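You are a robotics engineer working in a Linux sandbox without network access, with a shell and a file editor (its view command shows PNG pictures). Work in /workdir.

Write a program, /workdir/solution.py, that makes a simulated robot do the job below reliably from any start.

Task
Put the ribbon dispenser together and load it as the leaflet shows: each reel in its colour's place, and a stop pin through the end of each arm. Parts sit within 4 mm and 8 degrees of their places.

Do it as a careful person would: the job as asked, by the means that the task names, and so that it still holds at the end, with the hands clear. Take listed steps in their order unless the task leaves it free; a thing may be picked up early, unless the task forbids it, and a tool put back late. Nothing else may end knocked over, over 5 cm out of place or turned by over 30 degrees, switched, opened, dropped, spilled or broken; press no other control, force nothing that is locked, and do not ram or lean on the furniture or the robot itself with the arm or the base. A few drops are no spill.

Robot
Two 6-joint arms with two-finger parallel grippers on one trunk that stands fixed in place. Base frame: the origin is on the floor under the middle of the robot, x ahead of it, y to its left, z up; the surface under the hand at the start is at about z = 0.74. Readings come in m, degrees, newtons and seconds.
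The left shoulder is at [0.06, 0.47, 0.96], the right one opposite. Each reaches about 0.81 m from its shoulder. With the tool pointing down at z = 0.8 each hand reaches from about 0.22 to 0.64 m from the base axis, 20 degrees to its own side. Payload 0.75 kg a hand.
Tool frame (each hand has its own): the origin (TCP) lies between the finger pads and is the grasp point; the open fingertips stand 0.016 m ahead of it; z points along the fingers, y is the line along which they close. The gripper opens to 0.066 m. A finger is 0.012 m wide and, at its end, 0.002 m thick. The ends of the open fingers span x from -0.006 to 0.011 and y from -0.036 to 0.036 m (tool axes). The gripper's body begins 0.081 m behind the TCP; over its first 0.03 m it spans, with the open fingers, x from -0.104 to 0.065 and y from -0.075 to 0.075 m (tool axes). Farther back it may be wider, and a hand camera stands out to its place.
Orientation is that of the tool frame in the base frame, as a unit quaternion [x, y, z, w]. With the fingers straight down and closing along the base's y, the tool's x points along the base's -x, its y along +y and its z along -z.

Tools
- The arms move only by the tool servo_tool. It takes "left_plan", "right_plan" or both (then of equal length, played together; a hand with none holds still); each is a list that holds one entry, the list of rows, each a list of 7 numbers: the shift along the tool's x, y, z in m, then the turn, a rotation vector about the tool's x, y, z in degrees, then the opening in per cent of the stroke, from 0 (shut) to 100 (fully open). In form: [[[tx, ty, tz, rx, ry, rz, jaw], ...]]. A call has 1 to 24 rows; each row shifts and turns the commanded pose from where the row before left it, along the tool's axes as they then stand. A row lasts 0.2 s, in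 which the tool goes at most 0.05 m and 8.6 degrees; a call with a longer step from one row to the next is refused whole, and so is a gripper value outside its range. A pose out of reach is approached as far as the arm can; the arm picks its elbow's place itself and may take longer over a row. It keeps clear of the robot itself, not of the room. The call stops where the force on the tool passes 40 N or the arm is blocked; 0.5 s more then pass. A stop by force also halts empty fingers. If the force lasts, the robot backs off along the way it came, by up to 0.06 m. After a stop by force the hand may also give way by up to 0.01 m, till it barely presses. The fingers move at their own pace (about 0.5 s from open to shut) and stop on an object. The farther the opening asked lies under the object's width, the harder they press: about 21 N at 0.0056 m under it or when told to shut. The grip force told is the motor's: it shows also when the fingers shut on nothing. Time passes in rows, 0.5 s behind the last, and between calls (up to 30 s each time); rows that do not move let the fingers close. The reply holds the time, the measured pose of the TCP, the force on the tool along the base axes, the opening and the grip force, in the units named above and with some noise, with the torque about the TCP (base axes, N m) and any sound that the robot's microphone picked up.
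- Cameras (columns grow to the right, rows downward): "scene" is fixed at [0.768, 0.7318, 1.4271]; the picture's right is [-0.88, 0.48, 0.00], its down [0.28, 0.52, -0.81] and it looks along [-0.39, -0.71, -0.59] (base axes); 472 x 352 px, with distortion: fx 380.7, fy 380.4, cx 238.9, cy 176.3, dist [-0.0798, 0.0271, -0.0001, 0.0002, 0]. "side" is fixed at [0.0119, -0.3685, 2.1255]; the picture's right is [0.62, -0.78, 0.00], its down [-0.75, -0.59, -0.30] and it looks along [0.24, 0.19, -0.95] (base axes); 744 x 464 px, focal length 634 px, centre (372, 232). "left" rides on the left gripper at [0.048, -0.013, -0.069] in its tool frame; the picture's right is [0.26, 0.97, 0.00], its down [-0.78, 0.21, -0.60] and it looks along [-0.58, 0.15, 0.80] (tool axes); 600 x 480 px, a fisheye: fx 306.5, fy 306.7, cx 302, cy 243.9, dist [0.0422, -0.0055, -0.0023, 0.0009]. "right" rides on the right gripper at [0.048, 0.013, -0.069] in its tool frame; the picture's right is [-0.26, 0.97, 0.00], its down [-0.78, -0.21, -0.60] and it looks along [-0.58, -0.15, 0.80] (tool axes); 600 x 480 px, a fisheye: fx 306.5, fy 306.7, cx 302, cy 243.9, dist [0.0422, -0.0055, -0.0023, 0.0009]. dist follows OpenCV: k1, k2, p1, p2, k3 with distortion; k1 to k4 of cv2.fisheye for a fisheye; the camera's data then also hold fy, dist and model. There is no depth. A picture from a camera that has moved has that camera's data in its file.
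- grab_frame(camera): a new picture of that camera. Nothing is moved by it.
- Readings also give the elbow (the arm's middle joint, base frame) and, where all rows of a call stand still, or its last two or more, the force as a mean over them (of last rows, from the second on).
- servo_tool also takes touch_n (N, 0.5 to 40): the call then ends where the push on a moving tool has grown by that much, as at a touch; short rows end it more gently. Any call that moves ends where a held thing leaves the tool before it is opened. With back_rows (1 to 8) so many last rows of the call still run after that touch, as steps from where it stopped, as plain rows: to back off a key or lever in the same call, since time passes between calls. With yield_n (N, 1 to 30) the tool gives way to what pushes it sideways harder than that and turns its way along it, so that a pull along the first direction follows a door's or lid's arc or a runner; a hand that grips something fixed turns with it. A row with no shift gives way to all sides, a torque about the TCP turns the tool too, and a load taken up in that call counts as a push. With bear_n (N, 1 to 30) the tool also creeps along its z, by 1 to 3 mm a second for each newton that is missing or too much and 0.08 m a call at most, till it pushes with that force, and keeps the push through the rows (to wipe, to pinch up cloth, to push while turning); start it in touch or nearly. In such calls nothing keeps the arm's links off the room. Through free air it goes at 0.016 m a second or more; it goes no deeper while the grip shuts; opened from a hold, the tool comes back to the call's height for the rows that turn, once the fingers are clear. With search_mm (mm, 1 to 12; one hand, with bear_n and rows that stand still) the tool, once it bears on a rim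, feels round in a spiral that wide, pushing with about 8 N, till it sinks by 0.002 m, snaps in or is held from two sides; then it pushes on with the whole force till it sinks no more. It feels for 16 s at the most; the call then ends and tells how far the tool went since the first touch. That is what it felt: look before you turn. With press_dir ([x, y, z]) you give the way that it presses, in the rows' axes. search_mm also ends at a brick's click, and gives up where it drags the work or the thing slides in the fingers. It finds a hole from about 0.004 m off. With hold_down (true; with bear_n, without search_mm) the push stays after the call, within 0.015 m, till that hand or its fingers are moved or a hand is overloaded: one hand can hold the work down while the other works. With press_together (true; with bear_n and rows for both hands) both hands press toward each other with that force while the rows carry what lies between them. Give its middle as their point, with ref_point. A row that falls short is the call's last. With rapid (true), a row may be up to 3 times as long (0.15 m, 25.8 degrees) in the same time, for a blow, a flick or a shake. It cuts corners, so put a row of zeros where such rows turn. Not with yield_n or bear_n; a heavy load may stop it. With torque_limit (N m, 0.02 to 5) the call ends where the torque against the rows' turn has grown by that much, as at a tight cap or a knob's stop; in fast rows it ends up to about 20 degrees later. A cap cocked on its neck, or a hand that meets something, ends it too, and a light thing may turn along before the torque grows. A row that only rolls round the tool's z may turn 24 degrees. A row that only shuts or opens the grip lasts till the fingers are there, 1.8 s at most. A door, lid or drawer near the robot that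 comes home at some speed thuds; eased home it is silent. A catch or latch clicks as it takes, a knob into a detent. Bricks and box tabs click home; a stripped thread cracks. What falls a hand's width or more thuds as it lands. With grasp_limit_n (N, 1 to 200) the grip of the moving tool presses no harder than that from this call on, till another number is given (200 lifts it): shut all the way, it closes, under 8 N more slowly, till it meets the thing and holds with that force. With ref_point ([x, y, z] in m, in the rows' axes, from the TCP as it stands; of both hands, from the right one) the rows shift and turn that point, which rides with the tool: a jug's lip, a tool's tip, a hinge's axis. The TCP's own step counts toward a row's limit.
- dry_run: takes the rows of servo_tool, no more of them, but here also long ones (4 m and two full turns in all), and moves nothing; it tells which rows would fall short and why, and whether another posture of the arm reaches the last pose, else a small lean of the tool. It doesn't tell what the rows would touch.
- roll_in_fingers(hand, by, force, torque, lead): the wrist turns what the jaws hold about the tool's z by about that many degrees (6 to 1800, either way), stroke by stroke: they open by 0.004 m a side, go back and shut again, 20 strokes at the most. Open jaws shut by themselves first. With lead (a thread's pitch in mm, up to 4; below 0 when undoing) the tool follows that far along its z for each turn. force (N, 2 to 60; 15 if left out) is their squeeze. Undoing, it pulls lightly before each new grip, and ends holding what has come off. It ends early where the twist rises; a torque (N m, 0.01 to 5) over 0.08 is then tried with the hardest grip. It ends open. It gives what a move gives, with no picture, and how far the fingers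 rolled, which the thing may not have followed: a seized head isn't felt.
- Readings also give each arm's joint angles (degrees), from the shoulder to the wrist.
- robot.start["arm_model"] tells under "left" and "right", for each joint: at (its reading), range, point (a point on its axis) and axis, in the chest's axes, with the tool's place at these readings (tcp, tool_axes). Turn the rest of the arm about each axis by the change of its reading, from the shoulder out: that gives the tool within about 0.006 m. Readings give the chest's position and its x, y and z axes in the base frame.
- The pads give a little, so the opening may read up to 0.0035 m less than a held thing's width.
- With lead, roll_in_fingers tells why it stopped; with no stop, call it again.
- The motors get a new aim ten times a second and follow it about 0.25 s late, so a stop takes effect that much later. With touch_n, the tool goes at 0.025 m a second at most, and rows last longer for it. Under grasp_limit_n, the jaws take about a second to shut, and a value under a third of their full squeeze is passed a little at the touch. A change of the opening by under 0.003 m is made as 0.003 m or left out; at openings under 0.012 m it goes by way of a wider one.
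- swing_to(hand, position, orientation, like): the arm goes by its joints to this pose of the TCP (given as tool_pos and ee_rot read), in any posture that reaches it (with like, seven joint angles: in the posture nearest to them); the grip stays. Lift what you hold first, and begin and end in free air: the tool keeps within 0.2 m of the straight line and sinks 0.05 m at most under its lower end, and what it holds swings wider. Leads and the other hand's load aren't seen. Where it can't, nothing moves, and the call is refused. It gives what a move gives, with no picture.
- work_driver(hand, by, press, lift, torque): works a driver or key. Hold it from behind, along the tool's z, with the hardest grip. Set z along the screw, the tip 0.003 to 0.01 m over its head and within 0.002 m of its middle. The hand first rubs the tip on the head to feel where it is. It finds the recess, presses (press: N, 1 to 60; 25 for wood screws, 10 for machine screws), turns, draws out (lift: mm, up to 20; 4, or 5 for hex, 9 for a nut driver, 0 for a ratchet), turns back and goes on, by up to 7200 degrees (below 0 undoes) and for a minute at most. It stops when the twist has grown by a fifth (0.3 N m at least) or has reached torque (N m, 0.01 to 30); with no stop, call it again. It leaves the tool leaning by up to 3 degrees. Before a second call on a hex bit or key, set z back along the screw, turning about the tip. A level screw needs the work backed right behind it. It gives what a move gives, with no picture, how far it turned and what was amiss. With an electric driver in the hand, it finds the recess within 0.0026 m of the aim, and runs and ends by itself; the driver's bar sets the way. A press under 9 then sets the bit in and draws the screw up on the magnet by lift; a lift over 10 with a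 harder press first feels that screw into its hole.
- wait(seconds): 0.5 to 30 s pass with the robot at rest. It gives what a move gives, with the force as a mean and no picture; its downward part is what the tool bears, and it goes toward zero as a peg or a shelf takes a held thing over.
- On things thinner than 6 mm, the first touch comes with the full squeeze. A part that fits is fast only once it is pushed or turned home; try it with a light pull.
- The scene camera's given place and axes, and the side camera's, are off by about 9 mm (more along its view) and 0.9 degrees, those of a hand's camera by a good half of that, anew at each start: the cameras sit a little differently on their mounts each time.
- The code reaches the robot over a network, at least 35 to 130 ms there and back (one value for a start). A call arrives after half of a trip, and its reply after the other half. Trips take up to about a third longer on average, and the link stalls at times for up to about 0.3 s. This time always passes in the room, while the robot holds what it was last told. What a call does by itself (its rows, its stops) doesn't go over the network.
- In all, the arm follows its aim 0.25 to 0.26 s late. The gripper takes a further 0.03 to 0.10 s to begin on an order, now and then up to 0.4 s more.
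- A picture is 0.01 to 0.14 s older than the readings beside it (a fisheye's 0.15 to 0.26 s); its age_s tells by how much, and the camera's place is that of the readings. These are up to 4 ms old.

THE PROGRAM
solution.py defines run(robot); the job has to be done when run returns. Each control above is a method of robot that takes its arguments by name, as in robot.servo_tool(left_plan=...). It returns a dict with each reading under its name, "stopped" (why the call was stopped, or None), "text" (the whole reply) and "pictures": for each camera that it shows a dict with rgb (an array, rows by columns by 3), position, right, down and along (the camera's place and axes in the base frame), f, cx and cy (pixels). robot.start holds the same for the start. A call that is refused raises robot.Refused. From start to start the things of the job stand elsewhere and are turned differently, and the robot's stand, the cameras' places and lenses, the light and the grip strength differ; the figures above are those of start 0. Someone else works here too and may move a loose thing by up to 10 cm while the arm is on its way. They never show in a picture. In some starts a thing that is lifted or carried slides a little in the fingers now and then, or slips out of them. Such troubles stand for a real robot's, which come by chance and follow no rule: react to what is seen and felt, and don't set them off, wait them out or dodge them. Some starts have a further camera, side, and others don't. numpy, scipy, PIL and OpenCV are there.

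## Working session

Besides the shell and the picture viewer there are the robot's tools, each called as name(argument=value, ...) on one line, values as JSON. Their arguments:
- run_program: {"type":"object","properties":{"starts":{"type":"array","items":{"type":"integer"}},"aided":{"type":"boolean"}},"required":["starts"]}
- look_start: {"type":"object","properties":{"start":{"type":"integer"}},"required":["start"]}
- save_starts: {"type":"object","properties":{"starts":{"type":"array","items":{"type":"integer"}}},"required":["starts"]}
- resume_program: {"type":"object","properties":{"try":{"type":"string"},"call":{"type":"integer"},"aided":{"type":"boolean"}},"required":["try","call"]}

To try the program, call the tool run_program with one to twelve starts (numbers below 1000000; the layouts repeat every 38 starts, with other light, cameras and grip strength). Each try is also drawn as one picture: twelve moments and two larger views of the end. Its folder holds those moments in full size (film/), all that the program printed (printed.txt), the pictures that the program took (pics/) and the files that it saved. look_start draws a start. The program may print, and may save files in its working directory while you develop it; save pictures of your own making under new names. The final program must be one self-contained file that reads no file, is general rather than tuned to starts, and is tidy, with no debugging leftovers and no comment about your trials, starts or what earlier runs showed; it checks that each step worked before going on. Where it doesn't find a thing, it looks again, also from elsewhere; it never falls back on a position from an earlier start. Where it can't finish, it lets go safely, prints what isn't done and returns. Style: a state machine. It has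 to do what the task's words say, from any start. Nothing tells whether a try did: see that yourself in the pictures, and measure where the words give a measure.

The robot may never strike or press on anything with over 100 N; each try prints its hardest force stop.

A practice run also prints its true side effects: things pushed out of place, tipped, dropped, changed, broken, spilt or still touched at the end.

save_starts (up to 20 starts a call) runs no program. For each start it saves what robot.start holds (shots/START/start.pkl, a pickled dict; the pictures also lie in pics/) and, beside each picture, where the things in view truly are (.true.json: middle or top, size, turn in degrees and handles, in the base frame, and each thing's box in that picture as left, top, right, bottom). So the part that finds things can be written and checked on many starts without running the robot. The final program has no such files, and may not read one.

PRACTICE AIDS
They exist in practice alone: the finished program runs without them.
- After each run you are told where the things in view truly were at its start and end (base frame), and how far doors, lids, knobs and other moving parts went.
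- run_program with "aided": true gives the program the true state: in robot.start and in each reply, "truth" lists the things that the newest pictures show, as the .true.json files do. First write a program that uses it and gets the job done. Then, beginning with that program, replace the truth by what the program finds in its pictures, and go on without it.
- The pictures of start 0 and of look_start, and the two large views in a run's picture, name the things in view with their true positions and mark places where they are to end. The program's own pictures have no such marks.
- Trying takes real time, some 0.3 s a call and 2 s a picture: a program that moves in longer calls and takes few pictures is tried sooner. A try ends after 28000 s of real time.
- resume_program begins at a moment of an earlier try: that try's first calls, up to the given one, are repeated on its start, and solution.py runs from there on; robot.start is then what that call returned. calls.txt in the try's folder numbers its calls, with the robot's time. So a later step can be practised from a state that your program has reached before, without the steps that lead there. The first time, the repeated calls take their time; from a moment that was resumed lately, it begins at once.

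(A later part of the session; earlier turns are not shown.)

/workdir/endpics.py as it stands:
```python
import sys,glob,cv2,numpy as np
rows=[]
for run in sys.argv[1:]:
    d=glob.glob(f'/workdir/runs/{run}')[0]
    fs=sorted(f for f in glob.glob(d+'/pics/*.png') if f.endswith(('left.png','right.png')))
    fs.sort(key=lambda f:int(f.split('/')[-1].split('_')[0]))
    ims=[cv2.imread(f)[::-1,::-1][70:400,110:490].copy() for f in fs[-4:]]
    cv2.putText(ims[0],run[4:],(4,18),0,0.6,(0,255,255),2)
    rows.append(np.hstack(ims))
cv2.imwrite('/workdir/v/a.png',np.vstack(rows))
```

View /workdir/v/a.png

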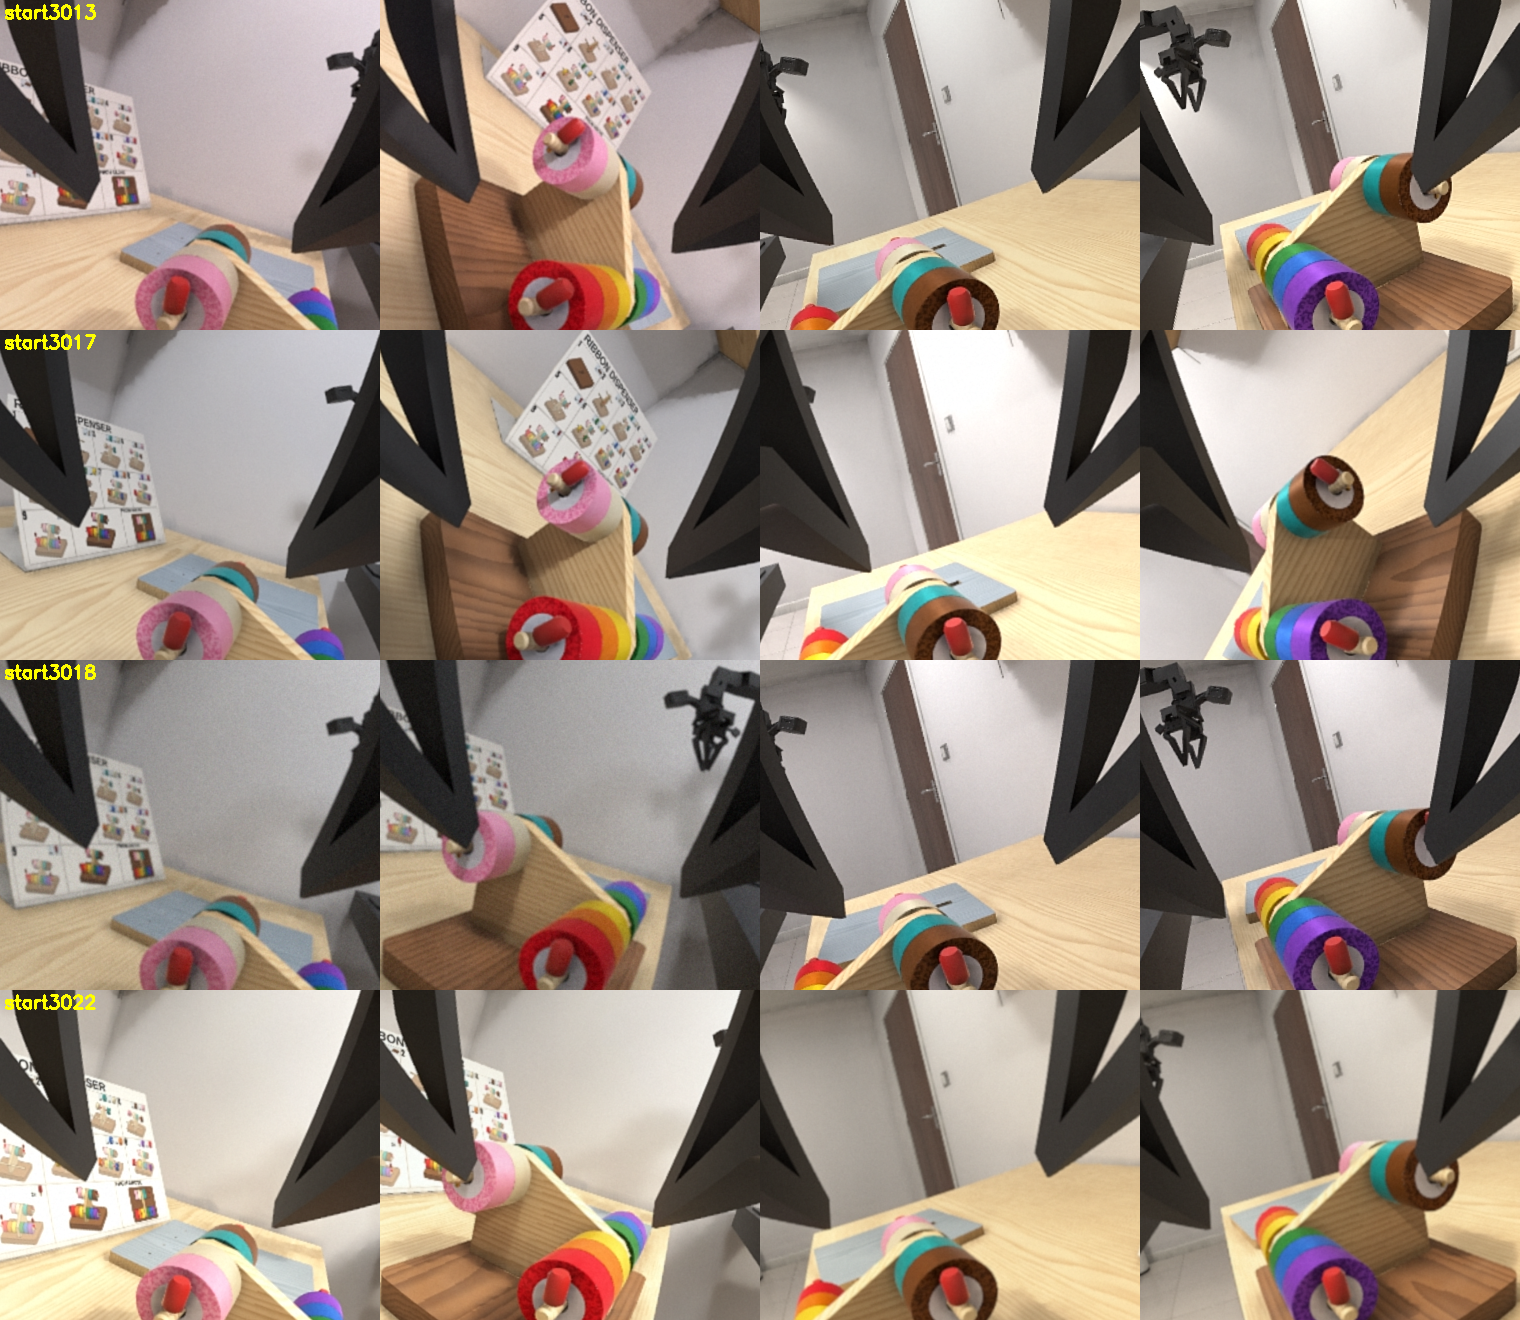

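run_program(starts=[3024,3025,3026,3027,3028,3029,3030,3031,3032,3033,3034,3035])

```text
start 3024: the program ran to its end; ended at 1198 s after 713 calls; force stops 0; side effects: none; picture: runs/086_start3024/film.png
truly, at the start (base frame, m): dispenser foot middle [0.459, 0.007, 0.754], turned -84.0 degrees; dispenser upright middle [0.624, 0.313, 0.806], turned 52.0 degrees; ribbon reel middle [0.405, 0.453, 0.77], turned -91.0 degrees; ribbon reel middle [0.305, -0.351, 0.77], turned -93.0 degrees; ribbon reel middle [0.352, 0.377, 0.77], turned 134.0 degrees; ribbon reel middle [0.388, -0.356, 0.77], turned -93.0 degrees; ribbon reel middle [0.317, 0.283, 0.77], turned -91.0 degrees; ribbon reel middle [0.314, -0.179, 0.77], turned -93.0 degrees; ribbon reel middle [0.321, 0.455, 0.77], turned -91.0 degrees; ribbon reel middle [0.401, 0.281, 0.771], turned -91.0 degrees; ribbon reel middle [0.389, -0.26, 0.77], turned 46.0 degrees; ribbon reel middle [0.398, -0.184, 0.77], turned -93.0 degrees; stop pin middle [0.536, -0.203, 0.761], turned -93.0 degrees; stop pin middle [0.534, -0.253, 0.761], turned -93.0 degrees; stop pin middle [0.531, -0.303, 0.761], turned -93.0 degrees; stop pin middle [0.528, -0.353, 0.761], turned -93.0 degrees
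truly, at the end (base frame, m): dispenser foot middle [0.366, 0.0, 0.754], turned -90.0 degrees; dispenser upright middle [0.366, 0.0, 0.814], turned -90.0 degrees; ribbon reel middle [0.316, 0.021, 0.81], turned -180.0 degrees; ribbon reel middle [0.316, 0.046, 0.81], turned 0.0 degrees; ribbon reel middle [0.316, 0.072, 0.81], turned 0.0 degrees; ribbon reel middle [0.316, -0.022, 0.81], turned 1.0 degrees; ribbon reel middle [0.317, -0.047, 0.81], turned 1.0 degrees; ribbon reel middle [0.317, -0.072, 0.81], turned 0.0 degrees; ribbon reel middle [0.416, 0.022, 0.855], turned -180.0 degrees; ribbon reel middle [0.416, 0.047, 0.855], turned -180.0 degrees; ribbon reel middle [0.417, -0.021, 0.855], turned 1.0 degrees; ribbon reel middle [0.417, -0.046, 0.855], turned 0.0 degrees; stop pin middle [0.417, -0.067, 0.864], turned -63.0 degrees; stop pin middle [0.317, -0.093, 0.819], turned -63.0 degrees; stop pin middle [0.415, 0.068, 0.864], turned -61.0 degrees; stop pin middle [0.316, 0.093, 0.819], turned -62.0 degrees
The dispenser is built and loaded.

start 3025: the program ran to its end; ended at 1148 s after 720 calls; force stops 0; side effects: none; picture: runs/086_start3025/film.png
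truly, at the start (base frame, m): dispenser foot middle [0.447, 0.054, 0.754], turned 79.0 degrees; dispenser upright middle [0.501, 0.354, 0.81], turned -89.0 degrees; ribbon reel middle [0.389, 0.438, 0.77], turned -89.0 degrees; ribbon reel middle [0.293, -0.361, 0.77], turned -90.0 degrees; ribbon reel middle [0.349, 0.362, 0.77], turned 89.0 degrees; ribbon reel middle [0.377, -0.361, 0.771], turned -90.0 degrees; ribbon reel middle [0.309, 0.264, 0.77], turned -89.0 degrees; ribbon reel middle [0.292, -0.189, 0.77], turned -90.0 degrees; ribbon reel middle [0.305, 0.436, 0.77], turned -89.0 degrees; ribbon reel middle [0.393, 0.266, 0.77], turned -89.0 degrees; ribbon reel middle [0.334, -0.281, 0.77], turned 178.0 degrees; ribbon reel middle [0.376, -0.189, 0.77], turned -90.0 degrees; stop pin middle [0.515, -0.2, 0.761], turned -90.0 degrees; stop pin middle [0.515, -0.25, 0.761], turned -90.0 degrees; stop pin middle [0.515, -0.3, 0.761], turned -90.0 degrees; stop pin middle [0.516, -0.35, 0.761], turned -90.0 degrees
truly, at the end (base frame, m): dispenser foot middle [0.353, 0.003, 0.754], turned 89.0 degrees; dispenser upright middle [0.353, 0.003, 0.814], turned -91.0 degrees; ribbon reel middle [0.303, 0.025, 0.81], turned 179.0 degrees; ribbon reel middle [0.304, 0.05, 0.81], turned 179.0 degrees; ribbon reel middle [0.305, 0.075, 0.81], turned -1.0 degrees; ribbon reel middle [0.302, -0.018, 0.81], turned -1.0 degrees; ribbon reel middle [0.302, -0.043, 0.81], turned 179.0 degrees; ribbon reel middle [0.301, -0.068, 0.81], turned -1.0 degrees; ribbon reel middle [0.403, 0.023, 0.855], turned 179.0 degrees; ribbon reel middle [0.404, 0.048, 0.855], turned 179.0 degrees; ribbon reel middle [0.402, -0.02, 0.855], turned 179.0 degrees; ribbon reel middle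 [0.402, -0.046, 0.855], turned -1.0 degrees; stop pin middle [0.402, -0.066, 0.864], turned -2.0 degrees; stop pin middle [0.305, 0.097, 0.819], turned -68.0 degrees; stop pin middle [0.301, -0.09, 0.819], turned -62.0 degrees; stop pin middle [0.404, 0.069, 0.864], turned -61.0 degrees
In the state thread_reel: the upright does not show where it should be.
In the state thread_reel: the upright does not show where it should be.
The dispenser is built and loaded.

start 3026: the program ran to its end; ended at 1258 s after 776 calls; force stops 0; side effects: none; picture: runs/086_start3026/film.png
truly, at the start (base frame, m): dispenser foot middle [0.443, -0.006, 0.754], turned -51.0 degrees; dispenser upright middle [0.502, 0.314, 0.81], turned -87.0 degrees; ribbon reel middle [0.387, 0.393, 0.77], turned -87.0 degrees; ribbon reel middle [0.297, -0.413, 0.77], turned -91.0 degrees; ribbon reel middle [0.308, 0.302, 0.77], turned -87.0 degrees; ribbon reel middle [0.381, -0.414, 0.77], turned -91.0 degrees; ribbon reel middle [0.313, 0.216, 0.77], turned -87.0 degrees; ribbon reel middle [0.301, -0.241, 0.77], turned -91.0 degrees; ribbon reel middle [0.303, 0.388, 0.77], turned -87.0 degrees; ribbon reel middle [0.397, 0.221, 0.77], turned -87.0 degrees; ribbon reel middle [0.405, -0.338, 0.77], turned -168.0 degrees; ribbon reel middle [0.385, -0.242, 0.77], turned -91.0 degrees; stop pin middle [0.524, -0.256, 0.761], turned -91.0 degrees; stop pin middle [0.523, -0.306, 0.761], turned -91.0 degrees; stop pin middle [0.522, -0.356, 0.761], turned -91.0 degrees; stop pin middle [0.521, -0.406, 0.761], turned -91.0 degrees
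truly, at the end (base frame, m): dispenser foot middle [0.361, 0.001, 0.754], turned -88.0 degrees; dispenser upright middle [0.361, 0.001, 0.814], turned -88.0 degrees; ribbon reel middle [0.31, 0.021, 0.81], turned -178.0 degrees; ribbon reel middle [0.309, 0.046, 0.81], turned 2.0 degrees; ribbon reel middle [0.308, 0.071, 0.81], turned -178.0 degrees; ribbon reel middle [0.312, -0.022, 0.81], turned 2.0 degrees; ribbon reel middle [0.313, -0.048, 0.81], turned 3.0 degrees; ribbon reel middle [0.314, -0.073, 0.81], turned 3.0 degrees; ribbon reel middle [0.41, 0.025, 0.855], turned -178.0 degrees; ribbon reel middle [0.409, 0.05, 0.855], turned -178.0 degrees; ribbon reel middle [0.412, -0.018, 0.855], turned -178.0 degrees; ribbon reel middle [0.413, -0.043, 0.855], turned 3.0 degrees; stop pin middle [0.314, -0.094, 0.819], turned -59.0 degrees; stop pin middle [0.407, 0.071, 0.864], turned -57.0 degrees; stop pin middle [0.414, -0.064, 0.864], turned -49.0 degrees; stop pin middle [0.307, 0.092, 0.819], turned -48.0 degrees
In the state take_reel: the purple does not show where it should be.
The dispenser is built and loaded.

start 3027: the program ran to its end; ended at 1139 s after 683 calls; force stops 0; side effects: none; picture: runs/086_start3027/film.png
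truly, at the start (base frame, m): dispenser foot middle [0.442, 0.043, 0.754], turned 169.0 degrees; dispenser upright middle [0.502, 0.346, 0.81], turned -92.0 degrees; ribbon reel middle [0.394, 0.435, 0.77], turned -92.0 degrees; ribbon reel middle [0.296, -0.372, 0.77], turned -90.0 degrees; ribbon reel middle [0.294, 0.357, 0.77], turned 157.0 degrees; ribbon reel middle [0.38, -0.372, 0.77], turned -90.0 degrees; ribbon reel middle [0.305, 0.265, 0.77], turned -92.0 degrees; ribbon reel middle [0.295, -0.2, 0.77], turned -90.0 degrees; ribbon reel middle [0.31, 0.437, 0.77], turned -92.0 degrees; ribbon reel middle [0.389, 0.263, 0.77], turned -92.0 degrees; ribbon reel middle [0.355, -0.294, 0.77], turned 126.0 degrees; ribbon reel middle [0.379, -0.2, 0.77], turned -90.0 degrees; stop pin middle [0.518, -0.21, 0.761], turned -90.0 degrees; stop pin middle [0.519, -0.26, 0.761], turned -90.0 degrees; stop pin middle [0.519, -0.31, 0.761], turned -90.0 degrees; stop pin middle [0.519, -0.36, 0.761], turned -90.0 degrees
truly, at the end (base frame, m): dispenser foot middle [0.348, -0.002, 0.754], turned 91.0 degrees; dispenser upright middle [0.348, -0.002, 0.814], turned -89.0 degrees; ribbon reel middle [0.298, 0.019, 0.81], turned -179.0 degrees; ribbon reel middle [0.297, 0.045, 0.81], turned 1.0 degrees; ribbon reel middle [0.297, 0.07, 0.81], turned 1.0 degrees; ribbon reel middle [0.298, -0.024, 0.81], turned 1.0 degrees; ribbon reel middle [0.299, -0.049, 0.81], turned 1.0 degrees; ribbon reel middle [0.299, -0.074, 0.81], turned 1.0 degrees; ribbon reel middle [0.398, 0.02, 0.855], turned -179.0 degrees; ribbon reel middle [0.398, 0.045, 0.855], turned -179.0 degrees; ribbon reel middle [0.398, -0.023, 0.855], turned -179.0 degrees; ribbon reel middle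 [0.398, -0.048, 0.855], turned 1.0 degrees; stop pin middle [0.398, -0.069, 0.864], turned -58.0 degrees; stop pin middle [0.397, 0.067, 0.864], turned -57.0 degrees; stop pin middle [0.299, -0.096, 0.819], turned -59.0 degrees; stop pin middle [0.297, 0.091, 0.819], turned -49.0 degrees
In the state thread_reel: the upright does not show where it should be.
In the state take_reel: the teal does not show where it should be.
The dispenser is built and loaded.

start 3028: the program ran to its end; ended at 1091 s after 695 calls; force stops 0; side effects: none; picture: runs/086_start3028/film.png
truly, at the start (base frame, m): dispenser foot middle [0.451, -0.062, 0.754], turned 87.0 degrees; dispenser upright middle [0.508, 0.246, 0.81], turned -83.0 degrees; ribbon reel middle [0.389, 0.319, 0.77], turned -83.0 degrees; ribbon reel middle [0.294, -0.428, 0.77], turned -98.0 degrees; ribbon reel middle [0.341, 0.226, 0.77], turned 61.0 degrees; ribbon reel middle [0.377, -0.44, 0.77], turned -98.0 degrees; ribbon reel middle [0.325, 0.139, 0.77], turned -83.0 degrees; ribbon reel middle [0.318, -0.258, 0.77], turned -98.0 degrees; ribbon reel middle [0.305, 0.309, 0.77], turned -83.0 degrees; ribbon reel middle [0.409, 0.148, 0.77], turned -83.0 degrees; ribbon reel middle [0.306, -0.343, 0.77], turned -98.0 degrees; ribbon reel middle [0.401, -0.269, 0.77], turned -98.0 degrees; stop pin middle [0.537, -0.3, 0.761], turned -98.0 degrees; stop pin middle [0.53, -0.349, 0.761], turned -98.0 degrees; stop pin middle [0.523, -0.399, 0.761], turned -98.0 degrees; stop pin middle [0.516, -0.448, 0.761], turned -98.0 degrees
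truly, at the end (base frame, m): dispenser foot middle [0.38, -0.035, 0.754], turned 87.0 degrees; dispenser upright middle [0.38, -0.035, 0.814], turned -93.0 degrees; ribbon reel middle [0.331, -0.011, 0.81], turned 177.0 degrees; ribbon reel middle [0.333, 0.014, 0.81], turned -3.0 degrees; ribbon reel middle [0.334, 0.04, 0.81], turned -3.0 degrees; ribbon reel middle [0.329, -0.054, 0.81], turned -3.0 degrees; ribbon reel middle [0.328, -0.079, 0.81], turned -3.0 degrees; ribbon reel middle [0.327, -0.104, 0.81], turned -3.0 degrees; ribbon reel middle [0.431, -0.016, 0.855], turned 177.0 degrees; ribbon reel middle [0.432, 0.009, 0.855], turned 177.0 degrees; ribbon reel middle [0.429, -0.059, 0.855], turned -3.0 degrees; ribbon reel middle [0.428, -0.084, 0.855], turned -3.0 degrees; stop pin middle [0.433, 0.03, 0.864], turned -70.0 degrees; stop pin middle [0.427, -0.105, 0.864], turned 19.0 degrees; stop pin middle [0.335, 0.061, 0.819], turned 29.0 degrees; stop pin middle [0.326, -0.126, 0.819], turned -62.0 degrees
In the state take_reel: the teal does not show where it should be.
The dispenser is built and loaded.

start 3029: the program ran to its end; ended at 1134 s after 713 calls; force stops 0; side effects: none; picture: runs/086_start3029/film.png
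truly, at the start (base frame, m): dispenser foot middle [0.451, -0.069, 0.754], turned -4.0 degrees; dispenser upright middle [0.489, 0.256, 0.81], turned -92.0 degrees; ribbon reel middle [0.382, 0.346, 0.77], turned -92.0 degrees; ribbon reel middle [0.318, -0.457, 0.77], turned -92.0 degrees; ribbon reel middle [0.295, 0.264, 0.77], turned -92.0 degrees; ribbon reel middle [0.402, -0.46, 0.77], turned -92.0 degrees; ribbon reel middle [0.291, 0.178, 0.77], turned -92.0 degrees; ribbon reel middle [0.323, -0.285, 0.77], turned -92.0 degrees; ribbon reel middle [0.298, 0.35, 0.77], turned -92.0 degrees; ribbon reel middle [0.375, 0.175, 0.77], turned -92.0 degrees; ribbon reel middle [0.321, -0.371, 0.77], turned -92.0 degrees; ribbon reel middle [0.407, -0.288, 0.77], turned -92.0 degrees; stop pin middle [0.546, -0.303, 0.761], turned -92.0 degrees; stop pin middle [0.544, -0.353, 0.761], turned -92.0 degrees; stop pin middle [0.543, -0.403, 0.761], turned -92.0 degrees; stop pin middle [0.541, -0.453, 0.761], turned -92.0 degrees
truly, at the end (base frame, m): dispenser foot middle [0.339, 0.01, 0.754], turned -87.0 degrees; dispenser upright middle [0.34, 0.01, 0.814], turned -87.0 degrees; ribbon reel middle [0.288, 0.028, 0.81], turned -177.0 degrees; ribbon reel middle [0.287, 0.053, 0.81], turned -177.0 degrees; ribbon reel middle [0.285, 0.078, 0.81], turned -177.0 degrees; ribbon reel middle [0.291, -0.015, 0.81], turned 3.0 degrees; ribbon reel middle [0.293, -0.04, 0.81], turned -177.0 degrees; ribbon reel middle [0.294, -0.065, 0.81], turned 4.0 degrees; ribbon reel middle [0.388, 0.034, 0.855], turned -177.0 degrees; ribbon reel middle [0.387, 0.059, 0.855], turned -177.0 degrees; ribbon reel middle [0.391, -0.009, 0.855], turned 4.0 degrees; ribbon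 reel middle [0.392, -0.034, 0.855], turned 4.0 degrees; stop pin middle [0.393, -0.055, 0.864], turned 13.0 degrees; stop pin middle [0.385, 0.08, 0.864], turned 31.0 degrees; stop pin middle [0.295, -0.086, 0.819], turned 33.0 degrees; stop pin middle [0.284, 0.1, 0.819], turned 43.0 degrees
In the state take_reel: the yellow does not show where it should be.
The dispenser is built and loaded.

start 3030: the program ran to its end; ended at 1144 s after 708 calls; force stops 0; side effects: none; picture: runs/086_start3030/film.png
truly, at the start (base frame, m): dispenser foot middle [0.453, -0.003, 0.754], turned -22.0 degrees; dispenser upright middle [0.493, 0.339, 0.81], turned -90.0 degrees; ribbon reel middle [0.383, 0.425, 0.77], turned -90.0 degrees; ribbon reel middle [0.314, -0.363, 0.77], turned -89.0 degrees; ribbon reel middle [0.273, 0.339, 0.77], turned -158.0 degrees; ribbon reel middle [0.398, -0.362, 0.77], turned -89.0 degrees; ribbon reel middle [0.3, 0.253, 0.77], turned -90.0 degrees; ribbon reel middle [0.313, -0.191, 0.77], turned -89.0 degrees; ribbon reel middle [0.299, 0.425, 0.77], turned -90.0 degrees; ribbon reel middle [0.384, 0.253, 0.77], turned -90.0 degrees; ribbon reel middle [0.384, -0.278, 0.77], turned -67.0 degrees; ribbon reel middle [0.397, -0.19, 0.77], turned -89.0 degrees; stop pin middle [0.536, -0.2, 0.761], turned -89.0 degrees; stop pin middle [0.536, -0.25, 0.761], turned -89.0 degrees; stop pin middle [0.537, -0.3, 0.761], turned -89.0 degrees; stop pin middle [0.537, -0.35, 0.761], turned -89.0 degrees
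truly, at the end (base frame, m): dispenser foot middle [0.355, -0.002, 0.754], turned -86.0 degrees; dispenser upright middle [0.355, -0.002, 0.814], turned -85.0 degrees; ribbon reel middle [0.303, 0.015, 0.81], turned -175.0 degrees; ribbon reel middle [0.301, 0.041, 0.81], turned 5.0 degrees; ribbon reel middle [0.299, 0.065, 0.81], turned -175.0 degrees; ribbon reel middle [0.307, -0.028, 0.81], turned 5.0 degrees; ribbon reel middle [0.309, -0.053, 0.81], turned -175.0 degrees; ribbon reel middle [0.311, -0.078, 0.81], turned 5.0 degrees; ribbon reel middle [0.403, 0.024, 0.855], turned -175.0 degrees; ribbon reel middle [0.401, 0.049, 0.855], turned -175.0 degrees; ribbon reel middle [0.406, -0.019, 0.855], turned 5.0 degrees; ribbon reel middle [0.409, -0.045, 0.855], turned 5.0 degrees; stop pin middle [0.313, -0.099, 0.819], turned 6.0 degrees; stop pin middle [0.297, 0.087, 0.819], turned 14.0 degrees; stop pin middle [0.399, 0.07, 0.864], turned 32.0 degrees; stop pin middle [0.41, -0.065, 0.864], turned -45.0 degrees
The dispenser is built and loaded.

start 3031: the program ran to its end; ended at 1133 s after 701 calls; force stops 0; side effects: none; picture: runs/086_start3031/film.png
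truly, at the start (base frame, m): dispenser foot middle [0.495, 0.009, 0.754], turned 19.0 degrees; dispenser upright middle [0.638, 0.332, 0.806], turned -9.0 degrees; ribbon reel middle [0.444, 0.424, 0.77], turned -94.0 degrees; ribbon reel middle [0.346, -0.355, 0.77], turned -94.0 degrees; ribbon reel middle [0.355, 0.344, 0.77], turned -94.0 degrees; ribbon reel middle [0.429, -0.361, 0.77], turned -94.0 degrees; ribbon reel middle [0.349, 0.258, 0.77], turned -94.0 degrees; ribbon reel middle [0.358, -0.184, 0.77], turned -94.0 degrees; ribbon reel middle [0.36, 0.43, 0.77], turned -94.0 degrees; ribbon reel middle [0.433, 0.252, 0.77], turned -94.0 degrees; ribbon reel middle [0.352, -0.27, 0.77], turned -94.0 degrees; ribbon reel middle [0.442, -0.19, 0.77], turned -94.0 degrees; stop pin middle [0.58, -0.211, 0.761], turned -94.0 degrees; stop pin middle [0.576, -0.261, 0.761], turned -94.0 degrees; stop pin middle [0.572, -0.311, 0.761], turned -94.0 degrees; stop pin middle [0.569, -0.36, 0.761], turned -94.0 degrees
truly, at the end (base frame, m): dispenser foot middle [0.397, -0.011, 0.754], turned 91.0 degrees; dispenser upright middle [0.397, -0.011, 0.814], turned -89.0 degrees; ribbon reel middle [0.347, 0.009, 0.81], turned -179.0 degrees; ribbon reel middle [0.346, 0.034, 0.81], turned -179.0 degrees; ribbon reel middle [0.346, 0.06, 0.81], turned -178.0 degrees; ribbon reel middle [0.348, -0.034, 0.81], turned 2.0 degrees; ribbon reel middle [0.348, -0.059, 0.81], turned -178.0 degrees; ribbon reel middle [0.349, -0.084, 0.81], turned 2.0 degrees; ribbon reel middle [0.447, 0.012, 0.855], turned -179.0 degrees; ribbon reel middle [0.446, 0.037, 0.855], turned -179.0 degrees; ribbon reel middle [0.448, -0.032, 0.855], turned 1.0 degrees; ribbon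 reel middle [0.448, -0.057, 0.855], turned 1.0 degrees; stop pin middle [0.445, 0.058, 0.864], turned -62.0 degrees; stop pin middle [0.35, -0.106, 0.819], turned -53.0 degrees; stop pin middle [0.345, 0.081, 0.819], turned -61.0 degrees; stop pin middle [0.449, -0.077, 0.864], turned -54.0 degrees
The dispenser is built and loaded.

start 3032: the program ran to its end; ended at 1168 s after 757 calls; force stops 0; side effects: none; picture: runs/086_start3032/film.png
truly, at the start (base frame, m): dispenser foot middle [0.539, 0.013, 0.754], turned 105.0 degrees; dispenser upright middle [0.599, 0.284, 0.81], turned -89.0 degrees; ribbon reel middle [0.488, 0.369, 0.77], turned -89.0 degrees; ribbon reel middle [0.395, -0.414, 0.77], turned -90.0 degrees; ribbon reel middle [0.444, 0.282, 0.77], turned 68.0 degrees; ribbon reel middle [0.479, -0.414, 0.77], turned -90.0 degrees; ribbon reel middle [0.406, 0.196, 0.77], turned -89.0 degrees; ribbon reel middle [0.394, -0.242, 0.77], turned -90.0 degrees; ribbon reel middle [0.404, 0.368, 0.77], turned -89.0 degrees; ribbon reel middle [0.49, 0.197, 0.77], turned -89.0 degrees; ribbon reel middle [0.394, -0.328, 0.77], turned -90.0 degrees; ribbon reel middle [0.478, -0.242, 0.77], turned -90.0 degrees; stop pin middle [0.617, -0.252, 0.761], turned -90.0 degrees; stop pin middle [0.617, -0.302, 0.761], turned -90.0 degrees; stop pin middle [0.618, -0.352, 0.761], turned -90.0 degrees; stop pin middle [0.618, -0.402, 0.761], turned -90.0 degrees
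truly, at the end (base frame, m): dispenser foot middle [0.453, -0.022, 0.754], turned 90.0 degrees; dispenser upright middle [0.453, -0.022, 0.814], turned -90.0 degrees; ribbon reel middle [0.403, -0.001, 0.81], turned -180.0 degrees; ribbon reel middle [0.403, 0.025, 0.81], turned 0.0 degrees; ribbon reel middle [0.403, 0.05, 0.81], turned 0.0 degrees; ribbon reel middle [0.403, -0.044, 0.81], turned 0.0 degrees; ribbon reel middle [0.403, -0.069, 0.81], turned -180.0 degrees; ribbon reel middle [0.403, -0.094, 0.81], turned 1.0 degrees; ribbon reel middle [0.503, 0.0, 0.855], turned -180.0 degrees; ribbon reel middle [0.503, 0.025, 0.855], turned -180.0 degrees; ribbon reel middle [0.503, -0.043, 0.855], turned 0.0 degrees; ribbon reel middle [0.503, -0.069, 0.855], turned 0.0 degrees; stop pin middle [0.502, 0.046, 0.864], turned -58.0 degrees; stop pin middle [0.403, 0.071, 0.819], turned 9.0 degrees; reel and pin board middle [0.512, -0.328, 0.749], turned -90.0 degrees; reel board middle [0.523, 0.284, 0.749], turned -89.0 degrees
The dispenser is built and loaded.

start 3033: the program ran to its end; ended at 1089 s after 670 calls; force stops 0; side effects: none; picture: runs/086_start3033/film.png
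truly, at the start (base frame, m): dispenser foot middle [0.455, 0.054, 0.754], turned 17.0 degrees; dispenser upright middle [0.494, 0.356, 0.81], turned -96.0 degrees; ribbon reel middle [0.393, 0.452, 0.77], turned -96.0 degrees; ribbon reel middle [0.307, -0.371, 0.77], turned -90.0 degrees; ribbon reel middle [0.346, 0.386, 0.77], turned -91.0 degrees; ribbon reel middle [0.391, -0.371, 0.77], turned -90.0 degrees; ribbon reel middle [0.293, 0.289, 0.77], turned -96.0 degrees; ribbon reel middle [0.307, -0.199, 0.77], turned -90.0 degrees; ribbon reel middle [0.31, 0.46, 0.77], turned -96.0 degrees; ribbon reel middle [0.376, 0.281, 0.77], turned -96.0 degrees; ribbon reel middle [0.412, -0.285, 0.77], turned -9.0 degrees; ribbon reel middle [0.391, -0.199, 0.77], turned -90.0 degrees; stop pin middle [0.53, -0.21, 0.761], turned -90.0 degrees; stop pin middle [0.53, -0.26, 0.761], turned -90.0 degrees; stop pin middle [0.53, -0.31, 0.761], turned -90.0 degrees; stop pin middle [0.53, -0.36, 0.761], turned -90.0 degrees
truly, at the end (base frame, m): dispenser foot middle [0.335, -0.002, 0.754], turned 85.0 degrees; dispenser upright middle [0.335, -0.002, 0.814], turned -95.0 degrees; ribbon reel middle [0.287, 0.024, 0.81], turned 175.0 degrees; ribbon reel middle [0.289, 0.049, 0.81], turned -5.0 degrees; ribbon reel middle [0.291, 0.074, 0.81], turned 175.0 degrees; ribbon reel middle [0.283, -0.019, 0.81], turned -5.0 degrees; ribbon reel middle [0.281, -0.045, 0.81], turned -5.0 degrees; ribbon reel middle [0.278, -0.07, 0.81], turned -5.0 degrees; ribbon reel middle [0.386, 0.015, 0.855], turned 175.0 degrees; ribbon reel middle [0.389, 0.04, 0.855], turned 175.0 degrees; ribbon reel middle [0.382, -0.028, 0.855], turned -5.0 degrees; ribbon reel middle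 [0.38, -0.053, 0.855], turned -5.0 degrees; stop pin middle [0.276, -0.091, 0.819], turned 5.0 degrees; stop pin middle [0.39, 0.061, 0.864], turned 18.0 degrees; stop pin middle [0.293, 0.095, 0.819], turned 23.0 degrees; reel board middle [0.419, 0.363, 0.749], turned -96.0 degrees
In the state take_reel: the red does not show where it should be.
The dispenser is built and loaded.

start 3034: the program ran to its end; ended at 1144 s after 697 calls; force stops 0; side effects: none; picture: runs/086_start3034/film.png
truly, at the start (base frame, m): dispenser foot middle [0.459, -0.039, 0.754], turned -111.0 degrees; dispenser upright middle [0.498, 0.312, 0.81], turned -94.0 degrees; ribbon reel middle [0.394, 0.406, 0.77], turned -94.0 degrees; ribbon reel middle [0.319, -0.446, 0.77], turned -82.0 degrees; ribbon reel middle [0.338, 0.318, 0.77], turned 41.0 degrees; ribbon reel middle [0.402, -0.434, 0.77], turned -82.0 degrees; ribbon reel middle [0.299, 0.24, 0.77], turned -94.0 degrees; ribbon reel middle [0.294, -0.276, 0.77], turned -82.0 degrees; ribbon reel middle [0.31, 0.411, 0.77], turned -94.0 degrees; ribbon reel middle [0.382, 0.234, 0.77], turned -94.0 degrees; ribbon reel middle [0.42, -0.356, 0.77], turned -93.0 degrees; ribbon reel middle [0.377, -0.264, 0.77], turned -82.0 degrees; stop pin middle [0.517, -0.255, 0.761], turned -82.0 degrees; stop pin middle [0.524, -0.305, 0.761], turned -82.0 degrees; stop pin middle [0.531, -0.354, 0.761], turned -82.0 degrees; stop pin middle [0.538, -0.404, 0.761], turned -82.0 degrees
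truly, at the end (base frame, m): dispenser foot middle [0.346, 0.004, 0.754], turned -94.0 degrees; dispenser upright middle [0.346, 0.004, 0.814], turned -94.0 degrees; ribbon reel middle [0.298, 0.029, 0.81], turned 176.0 degrees; ribbon reel middle [0.299, 0.054, 0.81], turned -4.0 degrees; ribbon reel middle [0.301, 0.079, 0.81], turned -4.0 degrees; ribbon reel middle [0.295, -0.014, 0.81], turned -4.0 degrees; ribbon reel middle [0.293, -0.039, 0.81], turned -3.0 degrees; ribbon reel middle [0.292, -0.064, 0.81], turned -3.0 degrees; ribbon reel middle [0.397, 0.022, 0.855], turned 176.0 degrees; ribbon reel middle [0.399, 0.047, 0.855], turned 176.0 degrees; ribbon reel middle [0.395, -0.021, 0.855], turned -4.0 degrees; ribbon reel middle [0.393, -0.046, 0.855], turned -4.0 degrees; stop pin middle [0.391, -0.067, 0.864], turned -54.0 degrees; stop pin middle [0.302, 0.1, 0.819], turned -53.0 degrees; stop pin middle [0.4, 0.068, 0.864], turned -44.0 degrees; reel and pin board middle [0.422, -0.345, 0.749], turned -82.0 degrees
In the state take_reel: the teal does not show where it should be.
The dispenser is built and loaded.

start 3035: the program ran to its end; ended at 1152 s after 721 calls; force stops 0; side effects: none; picture: runs/086_start3035/film.png
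truly, at the start (base frame, m): dispenser foot middle [0.45, 0.037, 0.754], turned 134.0 degrees; dispenser upright middle [0.489, 0.341, 0.81], turned -94.0 degrees; ribbon reel middle [0.385, 0.434, 0.77], turned -94.0 degrees; ribbon reel middle [0.318, -0.375, 0.77], turned -87.0 degrees; ribbon reel middle [0.282, 0.354, 0.77], turned 47.0 degrees; ribbon reel middle [0.402, -0.37, 0.77], turned -87.0 degrees; ribbon reel middle [0.29, 0.268, 0.77], turned -94.0 degrees; ribbon reel middle [0.309, -0.203, 0.77], turned -87.0 degrees; ribbon reel middle [0.302, 0.44, 0.77], turned -94.0 degrees; ribbon reel middle [0.374, 0.263, 0.77], turned -94.0 degrees; ribbon reel middle [0.313, -0.289, 0.77], turned -87.0 degrees; ribbon reel middle [0.392, -0.198, 0.77], turned -87.0 degrees; stop pin middle [0.532, -0.202, 0.761], turned -87.0 degrees; stop pin middle [0.535, -0.251, 0.761], turned -87.0 degrees; stop pin middle [0.537, -0.301, 0.761], turned -87.0 degrees; stop pin middle [0.54, -0.351, 0.761], turned -87.0 degrees
truly, at the end (base frame, m): dispenser foot middle [0.347, 0.004, 0.754], turned 92.0 degrees; dispenser upright middle [0.347, 0.004, 0.814], turned -88.0 degrees; ribbon reel middle [0.296, 0.024, 0.81], turned -178.0 degrees; ribbon reel middle [0.296, 0.049, 0.81], turned 2.0 degrees; ribbon reel middle [0.294, 0.075, 0.81], turned 2.0 degrees; ribbon reel middle [0.298, -0.019, 0.81], turned 2.0 degrees; ribbon reel middle [0.299, -0.044, 0.81], turned -177.0 degrees; ribbon reel middle [0.3, -0.07, 0.81], turned 2.0 degrees; ribbon reel middle [0.396, 0.028, 0.855], turned -178.0 degrees; ribbon reel middle [0.395, 0.053, 0.855], turned -178.0 degrees; ribbon reel middle [0.398, -0.015, 0.855], turned 2.0 degrees; ribbon reel middle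 [0.399, -0.04, 0.855], turned 2.0 degrees; stop pin middle [0.301, -0.091, 0.819], turned -58.0 degrees; stop pin middle [0.394, 0.074, 0.864], turned -63.0 degrees; stop pin middle [0.4, -0.061, 0.864], turned 27.0 degrees; stop pin middle [0.294, 0.096, 0.819], turned 37.0 degrees
The dispenser is built and loaded.
```

```bash
cd /workdir && cmp solution.py /tmp/final_085.py && echo SAME && python3 endpics.py 086_start3032 086_start3033 086_start3034; ls -la v/a.png; wc -l solution.py
```

```text
SAME
-rw-r--r-- 1 agent agent 2218845 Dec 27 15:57 v/a.png
2443 solution.py
```

View /workdir/v/a.png

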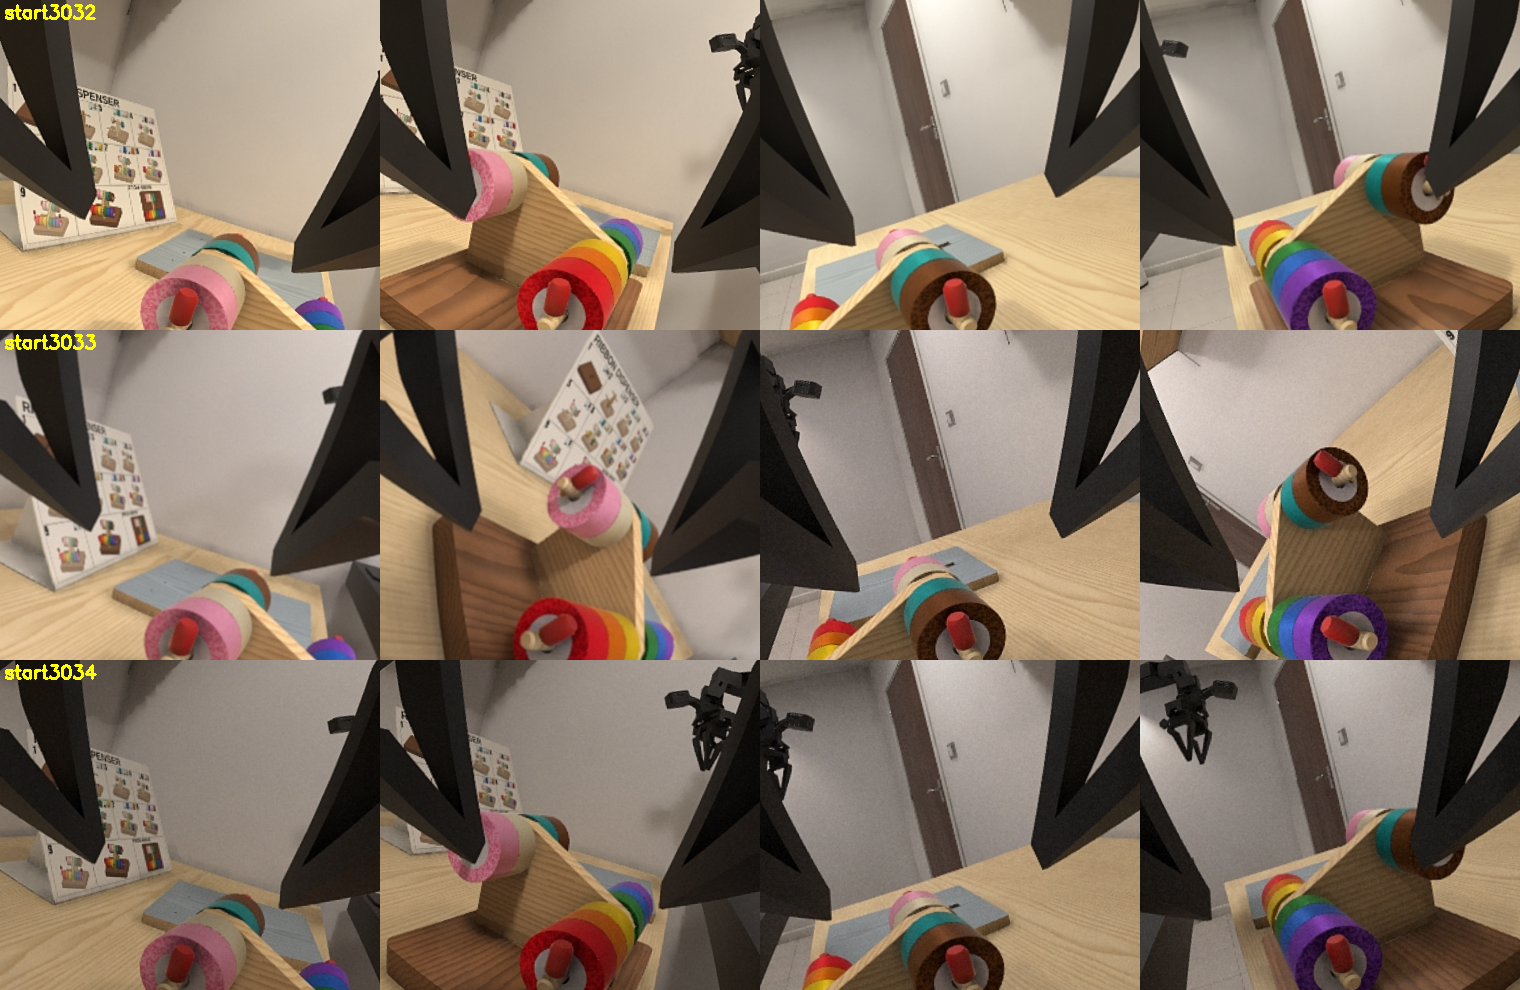

